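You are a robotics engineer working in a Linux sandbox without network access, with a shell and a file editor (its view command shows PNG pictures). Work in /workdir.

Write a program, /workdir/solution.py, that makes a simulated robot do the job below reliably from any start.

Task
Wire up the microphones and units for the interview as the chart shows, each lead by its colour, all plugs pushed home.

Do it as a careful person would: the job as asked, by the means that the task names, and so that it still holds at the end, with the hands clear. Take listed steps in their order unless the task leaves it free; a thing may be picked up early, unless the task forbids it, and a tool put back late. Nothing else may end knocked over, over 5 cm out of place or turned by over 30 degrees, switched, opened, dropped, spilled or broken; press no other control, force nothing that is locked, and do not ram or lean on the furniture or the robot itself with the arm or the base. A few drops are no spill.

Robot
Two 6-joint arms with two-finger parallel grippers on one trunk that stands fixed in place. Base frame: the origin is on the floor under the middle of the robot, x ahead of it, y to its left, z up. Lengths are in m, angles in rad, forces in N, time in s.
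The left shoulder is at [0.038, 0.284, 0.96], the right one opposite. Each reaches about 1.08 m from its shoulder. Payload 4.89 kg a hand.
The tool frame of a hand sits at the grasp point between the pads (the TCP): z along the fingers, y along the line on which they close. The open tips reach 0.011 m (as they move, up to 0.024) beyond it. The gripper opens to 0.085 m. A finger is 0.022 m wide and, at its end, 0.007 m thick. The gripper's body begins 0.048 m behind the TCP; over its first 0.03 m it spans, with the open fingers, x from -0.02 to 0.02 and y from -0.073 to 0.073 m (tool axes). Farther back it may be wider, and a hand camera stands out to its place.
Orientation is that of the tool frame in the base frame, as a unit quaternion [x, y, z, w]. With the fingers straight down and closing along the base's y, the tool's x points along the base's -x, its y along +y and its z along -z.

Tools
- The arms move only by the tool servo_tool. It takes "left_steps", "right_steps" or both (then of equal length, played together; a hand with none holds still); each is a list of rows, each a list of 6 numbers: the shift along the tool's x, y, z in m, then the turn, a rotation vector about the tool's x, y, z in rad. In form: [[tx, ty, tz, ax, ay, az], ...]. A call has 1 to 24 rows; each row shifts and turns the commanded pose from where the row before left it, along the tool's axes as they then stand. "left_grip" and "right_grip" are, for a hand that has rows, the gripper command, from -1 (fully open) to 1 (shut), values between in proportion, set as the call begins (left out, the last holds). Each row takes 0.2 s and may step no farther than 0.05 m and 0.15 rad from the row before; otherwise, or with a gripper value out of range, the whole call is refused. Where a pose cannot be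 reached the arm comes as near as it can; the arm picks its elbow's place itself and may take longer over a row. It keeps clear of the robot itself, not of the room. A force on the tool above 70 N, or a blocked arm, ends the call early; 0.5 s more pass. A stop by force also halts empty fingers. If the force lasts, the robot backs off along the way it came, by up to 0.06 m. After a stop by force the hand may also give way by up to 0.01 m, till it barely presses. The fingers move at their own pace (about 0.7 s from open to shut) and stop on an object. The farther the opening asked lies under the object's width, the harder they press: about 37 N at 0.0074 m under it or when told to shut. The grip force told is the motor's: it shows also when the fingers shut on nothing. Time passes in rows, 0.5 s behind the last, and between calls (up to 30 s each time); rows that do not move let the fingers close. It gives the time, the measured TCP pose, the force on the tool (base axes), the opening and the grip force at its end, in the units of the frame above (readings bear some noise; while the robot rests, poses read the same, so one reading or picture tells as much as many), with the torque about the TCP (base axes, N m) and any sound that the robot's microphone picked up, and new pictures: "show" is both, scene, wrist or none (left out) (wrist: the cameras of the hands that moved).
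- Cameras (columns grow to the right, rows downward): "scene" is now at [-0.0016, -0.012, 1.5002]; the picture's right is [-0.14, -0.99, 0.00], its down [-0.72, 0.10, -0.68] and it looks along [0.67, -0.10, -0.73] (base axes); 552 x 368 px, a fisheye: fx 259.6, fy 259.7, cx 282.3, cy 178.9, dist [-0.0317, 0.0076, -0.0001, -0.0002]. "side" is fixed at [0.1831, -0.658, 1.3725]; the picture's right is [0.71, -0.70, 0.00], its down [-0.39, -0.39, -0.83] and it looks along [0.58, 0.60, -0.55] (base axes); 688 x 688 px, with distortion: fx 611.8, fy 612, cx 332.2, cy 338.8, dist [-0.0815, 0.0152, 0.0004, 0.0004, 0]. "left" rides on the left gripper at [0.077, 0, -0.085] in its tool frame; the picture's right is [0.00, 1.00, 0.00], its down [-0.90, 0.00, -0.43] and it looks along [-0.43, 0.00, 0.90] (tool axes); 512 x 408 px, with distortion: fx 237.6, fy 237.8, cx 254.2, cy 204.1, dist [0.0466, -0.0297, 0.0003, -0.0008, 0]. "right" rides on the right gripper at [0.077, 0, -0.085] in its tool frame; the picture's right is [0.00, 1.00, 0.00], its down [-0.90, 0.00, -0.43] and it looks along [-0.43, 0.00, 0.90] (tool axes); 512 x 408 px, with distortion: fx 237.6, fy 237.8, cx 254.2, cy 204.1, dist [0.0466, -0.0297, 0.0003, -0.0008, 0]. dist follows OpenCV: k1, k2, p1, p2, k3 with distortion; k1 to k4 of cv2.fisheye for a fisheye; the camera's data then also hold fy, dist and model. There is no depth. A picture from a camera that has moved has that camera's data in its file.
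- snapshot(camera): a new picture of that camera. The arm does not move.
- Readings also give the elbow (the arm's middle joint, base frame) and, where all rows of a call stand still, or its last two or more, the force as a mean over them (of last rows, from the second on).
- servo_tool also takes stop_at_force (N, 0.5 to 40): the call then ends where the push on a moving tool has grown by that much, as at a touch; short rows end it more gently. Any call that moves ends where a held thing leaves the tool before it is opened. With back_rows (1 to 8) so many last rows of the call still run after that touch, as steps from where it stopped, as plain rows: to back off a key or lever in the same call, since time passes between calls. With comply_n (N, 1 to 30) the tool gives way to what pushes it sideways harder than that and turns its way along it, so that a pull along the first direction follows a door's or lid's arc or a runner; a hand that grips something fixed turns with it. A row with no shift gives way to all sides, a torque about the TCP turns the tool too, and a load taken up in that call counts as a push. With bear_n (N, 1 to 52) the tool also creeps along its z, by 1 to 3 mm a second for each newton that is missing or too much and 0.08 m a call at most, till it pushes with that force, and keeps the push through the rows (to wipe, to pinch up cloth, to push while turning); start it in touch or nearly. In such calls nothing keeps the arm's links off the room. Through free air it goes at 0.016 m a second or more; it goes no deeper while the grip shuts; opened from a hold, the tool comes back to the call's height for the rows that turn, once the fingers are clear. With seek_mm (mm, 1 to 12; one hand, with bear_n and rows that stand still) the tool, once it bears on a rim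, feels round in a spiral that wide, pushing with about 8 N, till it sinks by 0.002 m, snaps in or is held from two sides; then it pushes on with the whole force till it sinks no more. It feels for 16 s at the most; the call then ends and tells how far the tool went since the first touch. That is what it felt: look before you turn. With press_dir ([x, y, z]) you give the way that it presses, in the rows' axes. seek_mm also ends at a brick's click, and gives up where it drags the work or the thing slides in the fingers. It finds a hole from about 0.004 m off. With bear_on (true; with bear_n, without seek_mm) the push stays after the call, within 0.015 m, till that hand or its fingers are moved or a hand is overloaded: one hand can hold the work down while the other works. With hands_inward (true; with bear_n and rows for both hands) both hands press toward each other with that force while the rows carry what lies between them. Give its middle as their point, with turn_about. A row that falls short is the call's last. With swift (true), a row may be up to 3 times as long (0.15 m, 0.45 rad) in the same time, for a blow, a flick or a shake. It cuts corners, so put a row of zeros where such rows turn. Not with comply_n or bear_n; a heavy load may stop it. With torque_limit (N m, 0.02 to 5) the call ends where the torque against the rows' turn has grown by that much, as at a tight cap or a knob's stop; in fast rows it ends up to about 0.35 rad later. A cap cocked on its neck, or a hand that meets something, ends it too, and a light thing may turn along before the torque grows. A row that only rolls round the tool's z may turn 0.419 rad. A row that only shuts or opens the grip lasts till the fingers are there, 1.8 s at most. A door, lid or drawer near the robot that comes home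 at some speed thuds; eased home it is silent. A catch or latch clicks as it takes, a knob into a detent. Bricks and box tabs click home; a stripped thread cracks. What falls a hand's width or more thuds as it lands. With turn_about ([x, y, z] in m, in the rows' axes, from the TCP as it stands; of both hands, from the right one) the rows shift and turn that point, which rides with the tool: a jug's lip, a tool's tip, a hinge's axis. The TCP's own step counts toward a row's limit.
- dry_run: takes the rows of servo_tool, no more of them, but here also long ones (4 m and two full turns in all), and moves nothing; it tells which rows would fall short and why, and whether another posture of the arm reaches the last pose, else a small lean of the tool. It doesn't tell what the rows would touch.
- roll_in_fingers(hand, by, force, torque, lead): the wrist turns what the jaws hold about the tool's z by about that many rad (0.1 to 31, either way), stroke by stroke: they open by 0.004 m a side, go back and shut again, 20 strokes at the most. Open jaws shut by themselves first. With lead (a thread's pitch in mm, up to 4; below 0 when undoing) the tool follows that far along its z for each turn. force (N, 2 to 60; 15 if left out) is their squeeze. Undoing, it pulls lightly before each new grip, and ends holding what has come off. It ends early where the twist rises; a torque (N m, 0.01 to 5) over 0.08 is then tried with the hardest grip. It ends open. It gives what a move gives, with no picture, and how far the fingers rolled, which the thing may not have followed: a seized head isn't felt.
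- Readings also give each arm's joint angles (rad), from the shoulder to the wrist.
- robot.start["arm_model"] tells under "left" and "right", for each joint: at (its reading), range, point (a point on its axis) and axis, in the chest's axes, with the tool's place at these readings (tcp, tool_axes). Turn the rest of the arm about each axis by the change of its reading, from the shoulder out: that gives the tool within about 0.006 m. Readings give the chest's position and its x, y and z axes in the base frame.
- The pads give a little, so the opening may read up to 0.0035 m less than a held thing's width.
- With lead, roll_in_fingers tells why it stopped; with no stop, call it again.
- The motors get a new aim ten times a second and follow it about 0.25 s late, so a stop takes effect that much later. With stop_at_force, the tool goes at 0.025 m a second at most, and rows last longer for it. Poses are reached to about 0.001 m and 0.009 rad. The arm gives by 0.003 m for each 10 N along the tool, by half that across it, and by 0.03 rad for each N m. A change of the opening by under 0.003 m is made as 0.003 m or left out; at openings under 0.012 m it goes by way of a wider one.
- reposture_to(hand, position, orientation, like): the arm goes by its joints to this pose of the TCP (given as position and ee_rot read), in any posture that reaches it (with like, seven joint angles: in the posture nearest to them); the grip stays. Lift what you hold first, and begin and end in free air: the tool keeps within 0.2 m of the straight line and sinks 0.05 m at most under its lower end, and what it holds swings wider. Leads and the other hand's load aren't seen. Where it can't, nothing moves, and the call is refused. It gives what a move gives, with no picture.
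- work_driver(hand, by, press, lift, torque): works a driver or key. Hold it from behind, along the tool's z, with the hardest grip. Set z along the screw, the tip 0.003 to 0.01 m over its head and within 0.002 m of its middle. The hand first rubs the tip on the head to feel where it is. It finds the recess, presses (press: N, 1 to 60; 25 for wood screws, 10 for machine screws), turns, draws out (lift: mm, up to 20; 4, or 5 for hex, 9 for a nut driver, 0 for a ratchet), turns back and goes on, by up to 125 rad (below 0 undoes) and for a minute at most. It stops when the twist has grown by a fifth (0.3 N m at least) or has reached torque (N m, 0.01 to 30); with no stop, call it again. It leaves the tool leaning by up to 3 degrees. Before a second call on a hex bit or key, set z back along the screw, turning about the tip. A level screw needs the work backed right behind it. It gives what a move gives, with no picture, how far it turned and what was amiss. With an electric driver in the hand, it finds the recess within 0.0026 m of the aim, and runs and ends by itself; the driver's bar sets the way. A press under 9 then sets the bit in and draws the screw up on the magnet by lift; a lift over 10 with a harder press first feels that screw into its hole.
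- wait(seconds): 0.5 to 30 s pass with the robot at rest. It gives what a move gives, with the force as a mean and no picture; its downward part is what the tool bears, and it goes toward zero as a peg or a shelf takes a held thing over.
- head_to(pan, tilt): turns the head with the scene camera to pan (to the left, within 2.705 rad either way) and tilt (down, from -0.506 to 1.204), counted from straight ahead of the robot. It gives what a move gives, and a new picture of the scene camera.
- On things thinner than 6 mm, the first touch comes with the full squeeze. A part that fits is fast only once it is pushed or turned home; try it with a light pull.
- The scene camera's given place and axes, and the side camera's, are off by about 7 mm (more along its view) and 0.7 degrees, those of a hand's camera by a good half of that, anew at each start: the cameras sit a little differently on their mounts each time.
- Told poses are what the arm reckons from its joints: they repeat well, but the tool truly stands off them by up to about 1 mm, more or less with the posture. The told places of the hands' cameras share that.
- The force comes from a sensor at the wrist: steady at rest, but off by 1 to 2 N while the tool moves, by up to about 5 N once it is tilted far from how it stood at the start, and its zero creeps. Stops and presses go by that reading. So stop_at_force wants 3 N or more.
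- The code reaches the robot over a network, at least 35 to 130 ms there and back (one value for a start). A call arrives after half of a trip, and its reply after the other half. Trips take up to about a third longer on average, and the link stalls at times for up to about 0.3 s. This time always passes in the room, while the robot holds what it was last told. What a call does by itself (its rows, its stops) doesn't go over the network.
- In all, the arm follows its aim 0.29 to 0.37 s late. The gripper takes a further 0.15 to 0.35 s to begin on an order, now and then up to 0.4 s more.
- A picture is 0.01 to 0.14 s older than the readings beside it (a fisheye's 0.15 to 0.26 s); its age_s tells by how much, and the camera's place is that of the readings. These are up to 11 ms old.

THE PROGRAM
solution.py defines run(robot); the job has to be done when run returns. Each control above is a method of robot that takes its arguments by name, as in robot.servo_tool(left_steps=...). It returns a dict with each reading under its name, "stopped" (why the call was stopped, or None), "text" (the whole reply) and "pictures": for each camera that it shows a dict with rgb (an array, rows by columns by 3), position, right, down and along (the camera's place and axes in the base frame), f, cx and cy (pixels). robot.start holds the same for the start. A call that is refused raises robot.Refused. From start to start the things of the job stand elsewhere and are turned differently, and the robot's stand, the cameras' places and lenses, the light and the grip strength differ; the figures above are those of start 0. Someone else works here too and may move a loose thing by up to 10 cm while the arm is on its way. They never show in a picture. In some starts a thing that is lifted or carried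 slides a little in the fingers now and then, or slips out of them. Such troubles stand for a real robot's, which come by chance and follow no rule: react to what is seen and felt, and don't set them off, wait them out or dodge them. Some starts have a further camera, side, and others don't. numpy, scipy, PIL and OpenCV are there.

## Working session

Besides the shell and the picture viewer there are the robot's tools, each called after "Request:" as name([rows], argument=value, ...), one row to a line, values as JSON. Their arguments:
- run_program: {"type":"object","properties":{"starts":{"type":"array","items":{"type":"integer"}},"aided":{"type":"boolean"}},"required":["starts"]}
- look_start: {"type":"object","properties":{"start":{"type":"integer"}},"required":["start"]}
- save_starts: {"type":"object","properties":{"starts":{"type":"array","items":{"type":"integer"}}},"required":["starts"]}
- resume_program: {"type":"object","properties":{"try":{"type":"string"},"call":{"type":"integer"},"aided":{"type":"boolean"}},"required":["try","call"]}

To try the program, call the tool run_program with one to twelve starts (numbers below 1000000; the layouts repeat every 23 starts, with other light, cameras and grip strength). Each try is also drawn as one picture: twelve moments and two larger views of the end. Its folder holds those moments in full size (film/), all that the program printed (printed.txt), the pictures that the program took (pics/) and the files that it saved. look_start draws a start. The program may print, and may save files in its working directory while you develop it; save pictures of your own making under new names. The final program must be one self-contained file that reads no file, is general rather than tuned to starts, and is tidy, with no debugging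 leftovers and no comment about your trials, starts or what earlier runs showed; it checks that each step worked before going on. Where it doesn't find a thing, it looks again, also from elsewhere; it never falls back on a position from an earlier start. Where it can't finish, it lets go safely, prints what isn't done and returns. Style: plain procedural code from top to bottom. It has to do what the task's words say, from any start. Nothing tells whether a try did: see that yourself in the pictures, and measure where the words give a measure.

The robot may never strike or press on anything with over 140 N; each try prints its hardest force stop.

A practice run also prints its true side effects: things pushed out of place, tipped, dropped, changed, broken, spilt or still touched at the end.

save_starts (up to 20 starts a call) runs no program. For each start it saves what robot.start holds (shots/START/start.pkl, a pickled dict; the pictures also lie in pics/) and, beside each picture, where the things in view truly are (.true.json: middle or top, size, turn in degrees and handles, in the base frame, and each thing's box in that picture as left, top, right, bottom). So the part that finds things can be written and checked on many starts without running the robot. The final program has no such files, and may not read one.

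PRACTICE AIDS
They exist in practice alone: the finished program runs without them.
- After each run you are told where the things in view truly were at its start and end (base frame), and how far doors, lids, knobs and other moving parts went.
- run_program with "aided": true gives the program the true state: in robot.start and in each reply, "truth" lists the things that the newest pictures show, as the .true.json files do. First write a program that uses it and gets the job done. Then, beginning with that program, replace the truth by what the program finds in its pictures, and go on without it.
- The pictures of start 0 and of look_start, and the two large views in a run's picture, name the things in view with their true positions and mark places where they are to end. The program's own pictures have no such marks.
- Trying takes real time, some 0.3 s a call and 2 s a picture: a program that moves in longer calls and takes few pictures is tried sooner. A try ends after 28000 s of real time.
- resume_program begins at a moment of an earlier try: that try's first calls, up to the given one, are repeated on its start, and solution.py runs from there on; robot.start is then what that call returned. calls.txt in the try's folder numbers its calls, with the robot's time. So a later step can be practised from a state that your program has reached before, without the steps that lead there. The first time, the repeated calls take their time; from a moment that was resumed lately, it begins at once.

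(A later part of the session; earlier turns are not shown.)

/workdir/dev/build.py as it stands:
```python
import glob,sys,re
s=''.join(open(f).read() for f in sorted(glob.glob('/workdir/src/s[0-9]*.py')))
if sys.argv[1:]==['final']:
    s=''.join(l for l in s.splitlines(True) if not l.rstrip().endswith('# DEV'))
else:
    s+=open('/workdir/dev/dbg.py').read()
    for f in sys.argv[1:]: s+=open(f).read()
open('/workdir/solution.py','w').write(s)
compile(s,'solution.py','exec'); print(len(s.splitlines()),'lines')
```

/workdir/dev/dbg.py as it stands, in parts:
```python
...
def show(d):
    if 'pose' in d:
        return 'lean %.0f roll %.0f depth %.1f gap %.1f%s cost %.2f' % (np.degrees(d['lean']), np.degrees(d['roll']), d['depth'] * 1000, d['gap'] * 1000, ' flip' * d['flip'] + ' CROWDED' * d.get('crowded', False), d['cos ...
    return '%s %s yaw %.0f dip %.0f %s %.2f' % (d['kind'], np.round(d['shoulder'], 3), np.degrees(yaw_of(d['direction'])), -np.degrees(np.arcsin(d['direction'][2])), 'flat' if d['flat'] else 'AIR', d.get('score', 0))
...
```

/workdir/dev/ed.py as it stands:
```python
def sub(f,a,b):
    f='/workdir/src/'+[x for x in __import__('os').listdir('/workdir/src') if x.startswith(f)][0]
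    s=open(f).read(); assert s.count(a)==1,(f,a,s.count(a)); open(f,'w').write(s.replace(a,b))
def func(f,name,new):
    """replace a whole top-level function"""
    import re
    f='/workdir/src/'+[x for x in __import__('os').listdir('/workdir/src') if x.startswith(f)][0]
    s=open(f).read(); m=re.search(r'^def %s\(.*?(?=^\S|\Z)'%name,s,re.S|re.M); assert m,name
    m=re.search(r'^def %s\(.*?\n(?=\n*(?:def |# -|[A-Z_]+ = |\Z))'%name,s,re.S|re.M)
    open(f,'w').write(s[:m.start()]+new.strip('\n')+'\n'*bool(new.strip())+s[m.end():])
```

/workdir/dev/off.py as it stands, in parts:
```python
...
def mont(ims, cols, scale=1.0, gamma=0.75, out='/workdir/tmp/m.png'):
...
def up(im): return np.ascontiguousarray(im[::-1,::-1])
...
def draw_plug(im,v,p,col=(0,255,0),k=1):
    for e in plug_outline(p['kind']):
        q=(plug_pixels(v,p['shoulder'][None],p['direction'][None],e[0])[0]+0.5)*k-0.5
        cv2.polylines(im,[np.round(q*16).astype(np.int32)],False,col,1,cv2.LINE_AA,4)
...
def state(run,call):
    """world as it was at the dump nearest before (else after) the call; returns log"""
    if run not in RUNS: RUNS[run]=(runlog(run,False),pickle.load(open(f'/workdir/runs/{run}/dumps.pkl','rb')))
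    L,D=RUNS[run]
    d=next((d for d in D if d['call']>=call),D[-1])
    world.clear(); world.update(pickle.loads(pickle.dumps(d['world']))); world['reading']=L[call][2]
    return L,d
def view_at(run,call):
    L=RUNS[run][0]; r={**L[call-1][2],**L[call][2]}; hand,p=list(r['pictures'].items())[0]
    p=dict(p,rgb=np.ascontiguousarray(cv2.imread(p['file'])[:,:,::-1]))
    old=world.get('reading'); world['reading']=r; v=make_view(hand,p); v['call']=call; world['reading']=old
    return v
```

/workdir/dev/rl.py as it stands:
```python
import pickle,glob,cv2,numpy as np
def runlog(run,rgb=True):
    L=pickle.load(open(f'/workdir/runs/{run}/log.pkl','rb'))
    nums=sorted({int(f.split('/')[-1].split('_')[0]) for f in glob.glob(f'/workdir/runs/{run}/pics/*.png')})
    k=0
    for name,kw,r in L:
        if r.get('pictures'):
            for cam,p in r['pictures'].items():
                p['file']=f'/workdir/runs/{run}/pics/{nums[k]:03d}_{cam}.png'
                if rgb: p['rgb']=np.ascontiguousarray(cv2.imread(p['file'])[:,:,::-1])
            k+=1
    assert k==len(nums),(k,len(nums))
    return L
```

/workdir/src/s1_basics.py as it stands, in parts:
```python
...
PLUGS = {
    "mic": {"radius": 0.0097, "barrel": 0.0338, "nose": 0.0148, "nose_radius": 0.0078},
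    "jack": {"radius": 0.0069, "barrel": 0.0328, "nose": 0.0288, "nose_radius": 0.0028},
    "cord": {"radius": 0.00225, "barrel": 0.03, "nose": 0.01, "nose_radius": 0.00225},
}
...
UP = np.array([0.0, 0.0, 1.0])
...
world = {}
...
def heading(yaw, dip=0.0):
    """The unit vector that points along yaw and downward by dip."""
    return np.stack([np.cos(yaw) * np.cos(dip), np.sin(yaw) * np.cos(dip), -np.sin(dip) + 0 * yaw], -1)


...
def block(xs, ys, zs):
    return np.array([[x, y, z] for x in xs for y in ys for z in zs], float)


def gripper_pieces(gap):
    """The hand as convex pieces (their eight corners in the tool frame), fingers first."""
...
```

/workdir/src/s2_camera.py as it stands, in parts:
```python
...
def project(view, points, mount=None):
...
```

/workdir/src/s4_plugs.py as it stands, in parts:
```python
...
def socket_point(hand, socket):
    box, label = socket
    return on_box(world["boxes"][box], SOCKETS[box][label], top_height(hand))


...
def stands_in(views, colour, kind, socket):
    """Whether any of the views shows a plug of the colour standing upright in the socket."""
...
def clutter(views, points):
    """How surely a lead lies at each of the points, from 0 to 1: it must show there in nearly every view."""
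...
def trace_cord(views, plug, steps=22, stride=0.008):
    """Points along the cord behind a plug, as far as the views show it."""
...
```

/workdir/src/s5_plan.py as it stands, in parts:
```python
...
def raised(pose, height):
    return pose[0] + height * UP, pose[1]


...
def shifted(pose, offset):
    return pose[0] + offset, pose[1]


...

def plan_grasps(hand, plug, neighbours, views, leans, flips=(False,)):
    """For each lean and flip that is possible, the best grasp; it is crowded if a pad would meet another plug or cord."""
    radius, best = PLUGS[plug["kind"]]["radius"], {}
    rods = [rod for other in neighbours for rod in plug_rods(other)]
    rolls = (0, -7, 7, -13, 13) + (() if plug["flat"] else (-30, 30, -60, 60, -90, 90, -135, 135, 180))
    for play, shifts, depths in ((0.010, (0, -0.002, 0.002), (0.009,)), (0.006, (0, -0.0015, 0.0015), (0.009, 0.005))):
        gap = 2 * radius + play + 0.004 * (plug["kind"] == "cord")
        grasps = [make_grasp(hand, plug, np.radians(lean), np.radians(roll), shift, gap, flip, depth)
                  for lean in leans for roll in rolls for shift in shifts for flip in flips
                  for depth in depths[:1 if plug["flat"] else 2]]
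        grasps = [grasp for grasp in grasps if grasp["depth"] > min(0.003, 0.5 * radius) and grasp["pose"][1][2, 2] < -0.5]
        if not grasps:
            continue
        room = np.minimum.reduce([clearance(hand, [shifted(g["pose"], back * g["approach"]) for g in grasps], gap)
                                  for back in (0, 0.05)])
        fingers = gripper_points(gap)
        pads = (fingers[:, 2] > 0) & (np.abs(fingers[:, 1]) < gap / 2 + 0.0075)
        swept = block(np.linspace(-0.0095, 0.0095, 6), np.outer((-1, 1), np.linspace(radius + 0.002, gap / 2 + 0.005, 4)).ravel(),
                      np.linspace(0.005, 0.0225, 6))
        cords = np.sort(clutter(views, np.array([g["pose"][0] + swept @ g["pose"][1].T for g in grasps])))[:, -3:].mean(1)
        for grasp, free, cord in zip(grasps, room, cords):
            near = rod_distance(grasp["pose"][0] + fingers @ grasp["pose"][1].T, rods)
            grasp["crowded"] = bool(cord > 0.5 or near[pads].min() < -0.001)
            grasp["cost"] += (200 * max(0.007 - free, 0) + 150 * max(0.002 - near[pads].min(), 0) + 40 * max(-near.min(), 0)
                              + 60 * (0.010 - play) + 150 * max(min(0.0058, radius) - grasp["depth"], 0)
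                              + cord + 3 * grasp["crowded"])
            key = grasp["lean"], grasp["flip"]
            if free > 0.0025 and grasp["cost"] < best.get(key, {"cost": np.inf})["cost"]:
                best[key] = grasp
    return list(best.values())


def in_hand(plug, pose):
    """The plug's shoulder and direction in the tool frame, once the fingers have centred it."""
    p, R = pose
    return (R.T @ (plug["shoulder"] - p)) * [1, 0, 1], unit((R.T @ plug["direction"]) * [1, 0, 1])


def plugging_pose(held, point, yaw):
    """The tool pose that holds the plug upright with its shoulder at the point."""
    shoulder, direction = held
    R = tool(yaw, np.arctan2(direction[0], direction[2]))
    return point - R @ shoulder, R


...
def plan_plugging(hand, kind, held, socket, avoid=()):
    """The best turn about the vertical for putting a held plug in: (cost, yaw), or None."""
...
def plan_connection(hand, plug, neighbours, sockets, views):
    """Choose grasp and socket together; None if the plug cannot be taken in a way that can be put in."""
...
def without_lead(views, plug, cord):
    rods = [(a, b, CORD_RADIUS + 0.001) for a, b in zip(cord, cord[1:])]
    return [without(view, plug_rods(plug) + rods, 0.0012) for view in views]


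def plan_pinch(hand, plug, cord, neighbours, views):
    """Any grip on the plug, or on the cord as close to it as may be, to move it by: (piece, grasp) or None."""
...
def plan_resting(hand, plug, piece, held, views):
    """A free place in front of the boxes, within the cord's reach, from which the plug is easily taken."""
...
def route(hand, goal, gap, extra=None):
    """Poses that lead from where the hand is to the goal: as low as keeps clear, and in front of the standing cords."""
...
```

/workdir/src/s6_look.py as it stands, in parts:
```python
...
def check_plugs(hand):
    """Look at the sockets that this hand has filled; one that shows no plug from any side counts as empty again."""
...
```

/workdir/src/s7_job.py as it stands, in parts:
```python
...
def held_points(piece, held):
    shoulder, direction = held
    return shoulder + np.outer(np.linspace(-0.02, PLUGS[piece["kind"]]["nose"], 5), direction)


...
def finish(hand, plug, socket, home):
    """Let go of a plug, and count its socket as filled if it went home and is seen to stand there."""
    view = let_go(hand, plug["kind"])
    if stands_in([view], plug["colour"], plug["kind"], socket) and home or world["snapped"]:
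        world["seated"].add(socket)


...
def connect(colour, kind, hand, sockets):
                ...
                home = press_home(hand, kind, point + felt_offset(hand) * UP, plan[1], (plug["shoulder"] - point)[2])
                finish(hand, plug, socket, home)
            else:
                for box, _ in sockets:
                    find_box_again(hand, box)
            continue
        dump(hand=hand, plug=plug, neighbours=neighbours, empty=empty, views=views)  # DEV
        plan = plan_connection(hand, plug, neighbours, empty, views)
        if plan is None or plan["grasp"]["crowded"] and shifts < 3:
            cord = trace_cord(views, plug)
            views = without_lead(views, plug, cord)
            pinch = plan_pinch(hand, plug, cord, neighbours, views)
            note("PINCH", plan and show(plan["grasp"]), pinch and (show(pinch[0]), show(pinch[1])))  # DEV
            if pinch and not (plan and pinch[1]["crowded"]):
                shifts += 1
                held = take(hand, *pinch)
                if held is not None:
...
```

```bash
cd /workdir && cat > dev/k2.py <<'EOF'
from off import *
ims=[]
for a in sys.argv[1:]:
    r,c=a.split(':'); run=r.replace('_','_start'); L,d=state(run,int(c))
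    V=[view_at(run,k) for k in d['views']]; p=d['plug']; hand=d['hand']
    t=time.time(); plan=plan_connection(hand,p,d['neighbours'],d['empty'],V)
    print(a,show(p),'|',plan and (plan['socket'],show(plan['grasp']),round(plan['cost'],2)),'%.1fs'%(time.time()-t))
    v=V[-1]; im=v['rgb'].copy(); draw_plug(im,v,p)
    def draw_grasp(g,col):
        for piece in (gripper_pieces(g['gap'])[i] for i in (0,5)):
            q=project(v,g['pose'][0]+piece@g['pose'][1].T); cv2.polylines(im,[cv2.convexHull(np.round(q).astype(np.int32))],True,col,1)
    if plan:
        draw_grasp(plan['grasp'],(255,255,0))
        held=in_hand(p,plan['grasp']['pose']); yaw=plan_plugging(hand,p['kind'],held,plan['socket'])[1]
        world['aim'][hand]=raised(plan['grasp']['pose'],0.03)
        before=shifted(plugging_pose(held,socket_point(hand,plan['socket'])+(0.048+PLUGS[p['kind']]['nose'])*UP,yaw),-0.07*heading(yaw))
        t=time.time(); r=route(hand,before,0.014,held_points(p,held)); print('    route',[np.round(q[0],3).tolist() for q in r],'%.1fs'%(time.time()-t))
    if plan is None or plan['grasp']['crowded']:
        t=time.time(); cord=trace_cord(V,p); W=without_lead(V,p,cord); pinch=plan_pinch(hand,p,cord,d['neighbours'],W)
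        print('    pinch',len(cord),pinch and (show(pinch[0]),show(pinch[1])),'%.1fs'%(time.time()-t))
        for q in project(v,cord): cv2.circle(im,tuple(np.round(q).astype(int)),1,(0,255,255),-1)
        if pinch:
            draw_grasp(pinch[1],(255,0,0)); t=time.time()
            r=plan_resting(hand,p,pinch[0],in_hand(pinch[0],pinch[1]['pose']),W); print('    %.1fs'%(time.time()-t))
            if r: cv2.circle(im,tuple(np.round(project(v,r[1])).astype(int)),4,(255,0,255),-1)
    ims.append(up(im))
mont(ims,4,0.8)
EOF
python3 dev/k2.py 011_22:215 011_22:280 011_22:383 011_16:200 011_1:200 011_7:200 011_8:150 011_2:320 011_20:170 011_14:200 011_0:80 011_8:310
```

```text
011_22:215 jack [ 0.756 -0.277  0.753] yaw 93 dip -9 AIR 0.98 | (('recorder', 'IN'), 'lean 45 roll 0 depth 7.4 gap 23.8 CROWDED cost 4.98', np.float64(5.33)) 1.6s
    route [[0.803, -0.385, 0.896]] 0.0s
    pinch 23 ('cord [ 0.756 -0.323  0.744] yaw 95 dip 9 AIR 0.00', 'lean 0 roll 0 depth 3.9 gap 18.5 cost 0.00') 6.8s
resting [ 0.724 -0.343  0.748] 90 0.14
    0.3s
011_22:280 jack [ 0.753 -0.324  0.748] yaw 84 dip -0 flat 0.83 | (('recorder', 'IN'), 'lean 45 roll 0 depth 6.1 gap 23.8 CROWDED cost 4.55', np.float64(4.91)) 1.4s
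    route [[0.801, -0.385, 0.896]] 0.0s
    pinch 23 ('cord [ 0.745 -0.362  0.752] yaw 88 dip -10 AIR 0.00', 'lean 0 roll 0 depth 3.9 gap 18.5 flip cost 0.00') 2.6s
resting [ 0.709 -0.262  0.748] 90 0.33
    0.3s
011_22:383 jack [ 0.723 -0.329  0.747] yaw 138 dip 5 AIR 1.03 | (('recorder', 'IN'), 'lean 45 roll 0 depth 8.1 gap 19.8 cost 1.05', np.float64(1.4)) 2.0s
    route [[0.804, -0.385, 0.896]] 0.0s
011_16:200 jack [ 0.76  -0.245  0.749] yaw 89 dip -0 flat 0.99 | (('recorder', 'IN'), 'lean 45 roll 0 depth 6.1 gap 23.8 cost 0.00', np.float64(0.35)) 1.4s
    route [[0.804, -0.35, 0.897]] 0.0s
011_1:200 jack [ 0.696 -0.214  0.748] yaw 130 dip -0 flat 1.04 | (('mixer', 'MAIN'), 'lean 45 roll 0 depth 6.1 gap 23.8 cost 0.00', np.float64(0.35)) 1.0s
    route [[0.794, -0.058, 0.896], [0.823, -0.058, 0.896]] 0.1s
011_7:200 jack [ 0.708 -0.232  0.748] yaw 99 dip -0 flat 1.00 | (('mixer', 'MAIN'), 'lean 45 roll 0 depth 6.1 gap 23.8 cost 0.02', np.float64(0.38)) 1.0s
    route [[0.77, -0.105, 0.896], [0.797, -0.105, 0.896]] 0.1s
011_8:150 jack [ 0.784 -0.236  0.747] yaw 105 dip -0 flat 1.09 | (('mixer', 'PHONES'), 'lean 38 roll 0 depth 6.2 gap 23.8 cost 0.00', np.float64(0.66)) 0.9s
    route [[0.734, -0.267, 0.796], [0.734, -0.066, 0.893], [0.817, -0.066, 0.893]] 0.2s
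011_2:320 jack [ 0.758 -0.022  0.748] yaw 91 dip -0 flat 1.09 | None 0.5s
    pinch 23 ('cord [ 0.766 -0.182  0.766] yaw 102 dip 14 AIR 0.00', 'lean 0 roll 0 depth 9.0 gap 18.5 cost 0.05') 33.1s
resting [ 0.686 -0.042  0.748] 90 0.6
    0.3s
011_20:170 jack [ 0.81  -0.281  0.748] yaw 98 dip -0 flat 1.08 | (('amp', 'IN'), 'lean 45 roll -7 depth 3.9 gap 23.8 CROWDED cost 4.74', np.float64(5.09)) 1.1s
    route [[0.808, -0.288, 0.896]] 0.0s
    pinch 23 ('cord [ 0.818 -0.327  0.749] yaw 94 dip -1 AIR 0.00', 'lean -20 roll -7 depth 4.4 gap 18.5 cost 0.54') 16.9s
resting [ 0.736 -0.247  0.748] 90 0.37
    0.3s
011_14:200 jack [ 0.764 -0.178  0.75 ] yaw 96 dip -0 flat 1.04 | (('recorder', 'IN'), 'lean 45 roll -7 depth 3.9 gap 23.8 cost 0.71', np.float64(1.06)) 1.4s
    route [[0.805, -0.392, 0.898]] 0.0s
011_0:80 mic [0.674 0.123 0.749] yaw -92 dip 0 flat 1.09 | (('guest 2', 'OUT'), 'lean 45 roll 0 depth 9.0 gap 29.4 cost 0.43', np.float64(0.74)) 1.1s
    route [[0.786, 0.358, 0.881]] 0.0s
011_8:310 jack [ 0.683 -0.002  0.747] yaw 129 dip -0 flat 1.08 | (('link', 'RETURN'), 'lean 45 roll 0 depth 6.1 gap 23.8 cost 0.00', np.float64(1.65)) 1.1s
    route [[0.794, -0.374, 0.895], [0.891, -0.374, 0.895]] 0.1s
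```

View /workdir/tmp/m.png

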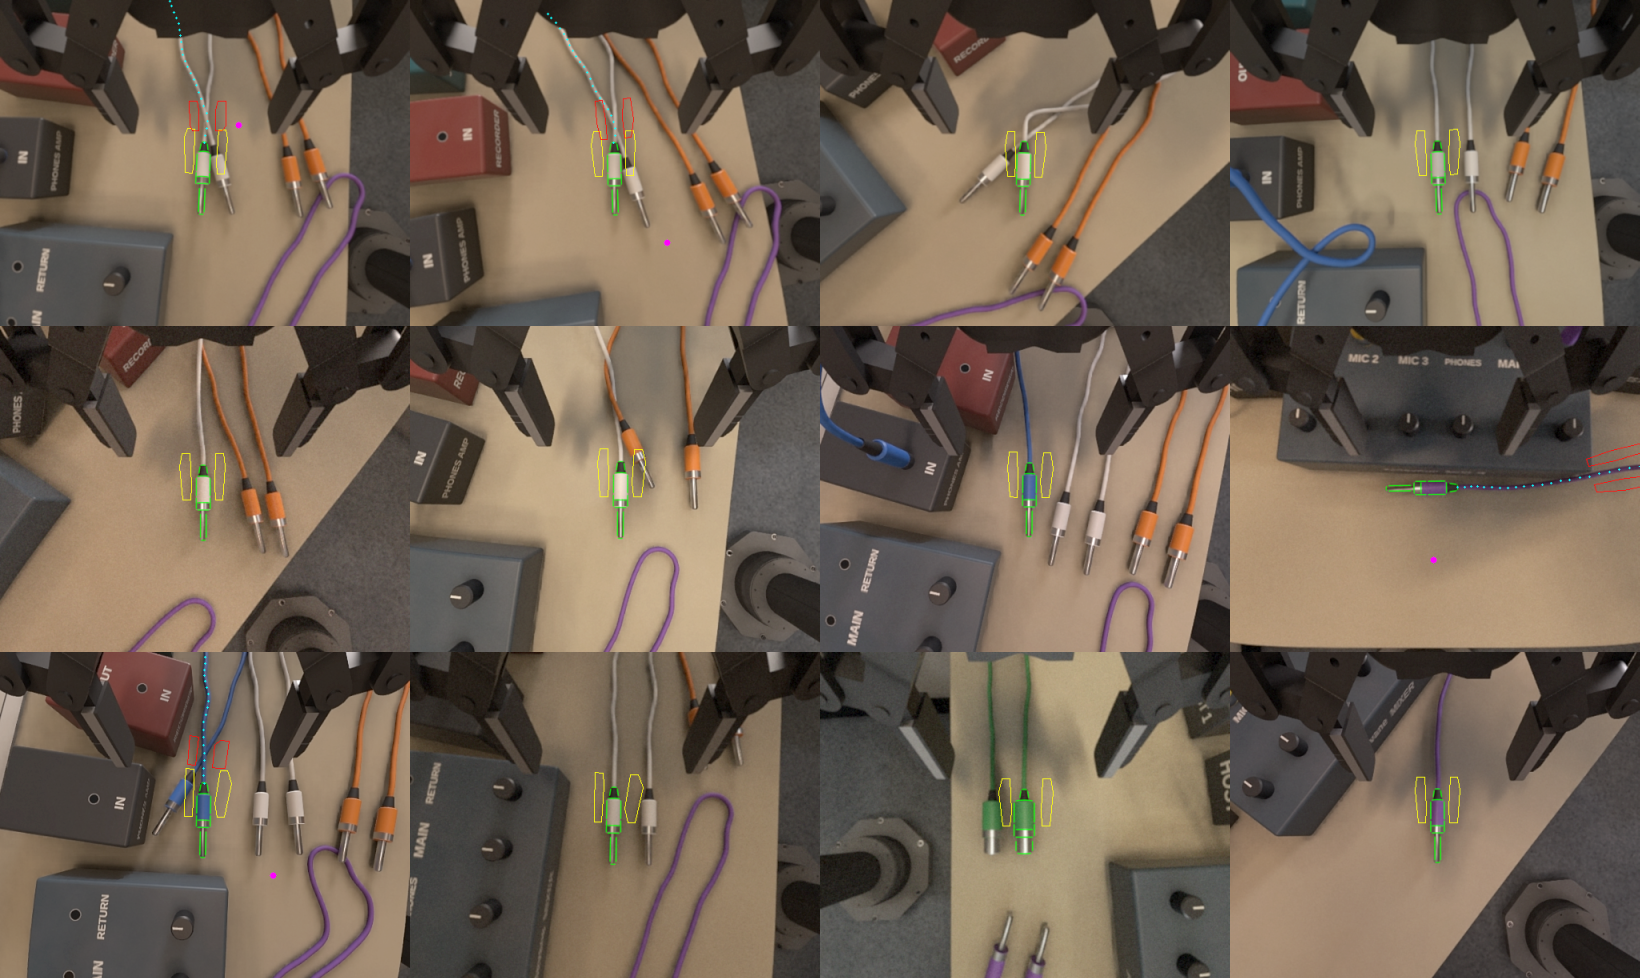

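```bash
cd /workdir && python3 - <<'EOF'
import sys; sys.path.insert(0,'/workdir/dev')
from ed import *
sub('s5','''    rolls = (0, -7, 7, -13, 13) + (() if plug["flat"] else (-30, 30, -60, 60, -90, 90, -135, 135, 180))
    for play, shifts, depths in ((0.010, (0, -0.002, 0.002), (0.009,)), (0.006, (0, -0.0015, 0.0015), (0.009, 0.005))):
        gap = 2 * radius + play + 0.004 * (plug["kind"] == "cord")
''','''    rolls = (0, -7, 7, -13, 13) + (() if plug["flat"] else (-30, 30))
    if abs(plug["direction"][2]) > 0.4:
        rolls += (-60, 60, -90, 90, -135, 135, 180)
    if plug["kind"] == "cord":
        length, styles = 0.022, [(0.014, (0,), (0.009, 0.005))]
    else:
        length, styles = 0.0095, [(0.010, (0, -0.002, 0.002), (0.009,)), (0.006, (0, -0.0015, 0.0015), (0.009, 0.005))]
    for play, shifts, depths in styles:
        gap = 2 * radius + play
''')
sub('s5','''        swept = block(np.linspace(-0.0095, 0.0095, 6), np.outer((-1, 1), np.linspace(radius + 0.002, gap / 2 + 0.005, 4)).ravel(),
                      np.linspace(0.005, 0.0225, 6))
''','''        beside = np.linspace(radius + 0.002, gap / 2 + 0.005, 4)
        swept = block(np.arange(-length, length + 0.001, 0.0038), np.r_[-beside, beside], np.linspace(0.005, 0.0225, 6))
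''')
sub('s5','''+ 60 * (0.010 - play) +''','''+ 60 * max(0.010 - play, 0) +''')
sub('s7','''    if stands_in([view], plug["colour"], plug["kind"], socket) and home or world["snapped"]:''','''    if (stands_in([view], plug["colour"], plug["kind"], socket) and home) or world["snapped"]:''')
sub('s7','''        if plan is None or plan["grasp"]["crowded"] and shifts < 3:''','''        if plan is None or (plan["grasp"]["crowded"] and shifts < 3):''')
EOF
python3 dev/k2.py 011_22:215 011_22:280 011_2:320 011_20:170 | grep -v route; python3 dev/build.py
```

```text
011_22:215 jack [ 0.756 -0.277  0.753] yaw 93 dip -9 AIR 0.98 | (('recorder', 'IN'), 'lean 45 roll 0 depth 7.4 gap 23.8 CROWDED cost 4.98', np.float64(5.33)) 1.5s
    pinch 23 ('cord [ 0.774 -0.383  0.751] yaw 120 dip -4 AIR 0.00', 'lean 0 roll 0 depth 6.9 gap 18.5 cost 0.00') 5.1s
resting [ 0.724 -0.343  0.748] 90 0.35
    0.3s
011_22:280 jack [ 0.753 -0.324  0.748] yaw 84 dip -0 flat 0.83 | (('recorder', 'IN'), 'lean 45 roll 0 depth 6.1 gap 23.8 CROWDED cost 4.55', np.float64(4.91)) 1.4s
    pinch 23 ('cord [ 0.745 -0.362  0.752] yaw 88 dip -10 AIR 0.00', 'lean 20 roll -7 depth 2.6 gap 18.5 flip cost 0.48') 1.5s
resting [ 0.709 -0.262  0.748] 90 0.33
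    0.3s
011_2:320 jack [ 0.758 -0.022  0.748] yaw 91 dip -0 flat 1.09 | None 0.5s
    pinch 23 ('cord [ 0.766 -0.182  0.766] yaw 102 dip 14 AIR 0.00', 'lean 0 roll 0 depth 9.0 gap 18.5 cost 0.09') 7.3s
resting [ 0.686 -0.042  0.748] 90 0.6
    0.3s
011_20:170 jack [ 0.81  -0.281  0.748] yaw 98 dip -0 flat 1.08 | (('amp', 'IN'), 'lean 45 roll -7 depth 3.9 gap 23.8 CROWDED cost 4.74', np.float64(5.09)) 1.2s
    pinch 23 ('cord [ 0.834 -0.434  0.743] yaw 95 dip -0 flat 0.00', 'lean -20 roll 0 depth 1.4 gap 18.5 cost 0.57') 4.7s
resting [ 0.721 -0.434  0.748] 90 0.37
    0.3s
1682 lines
```

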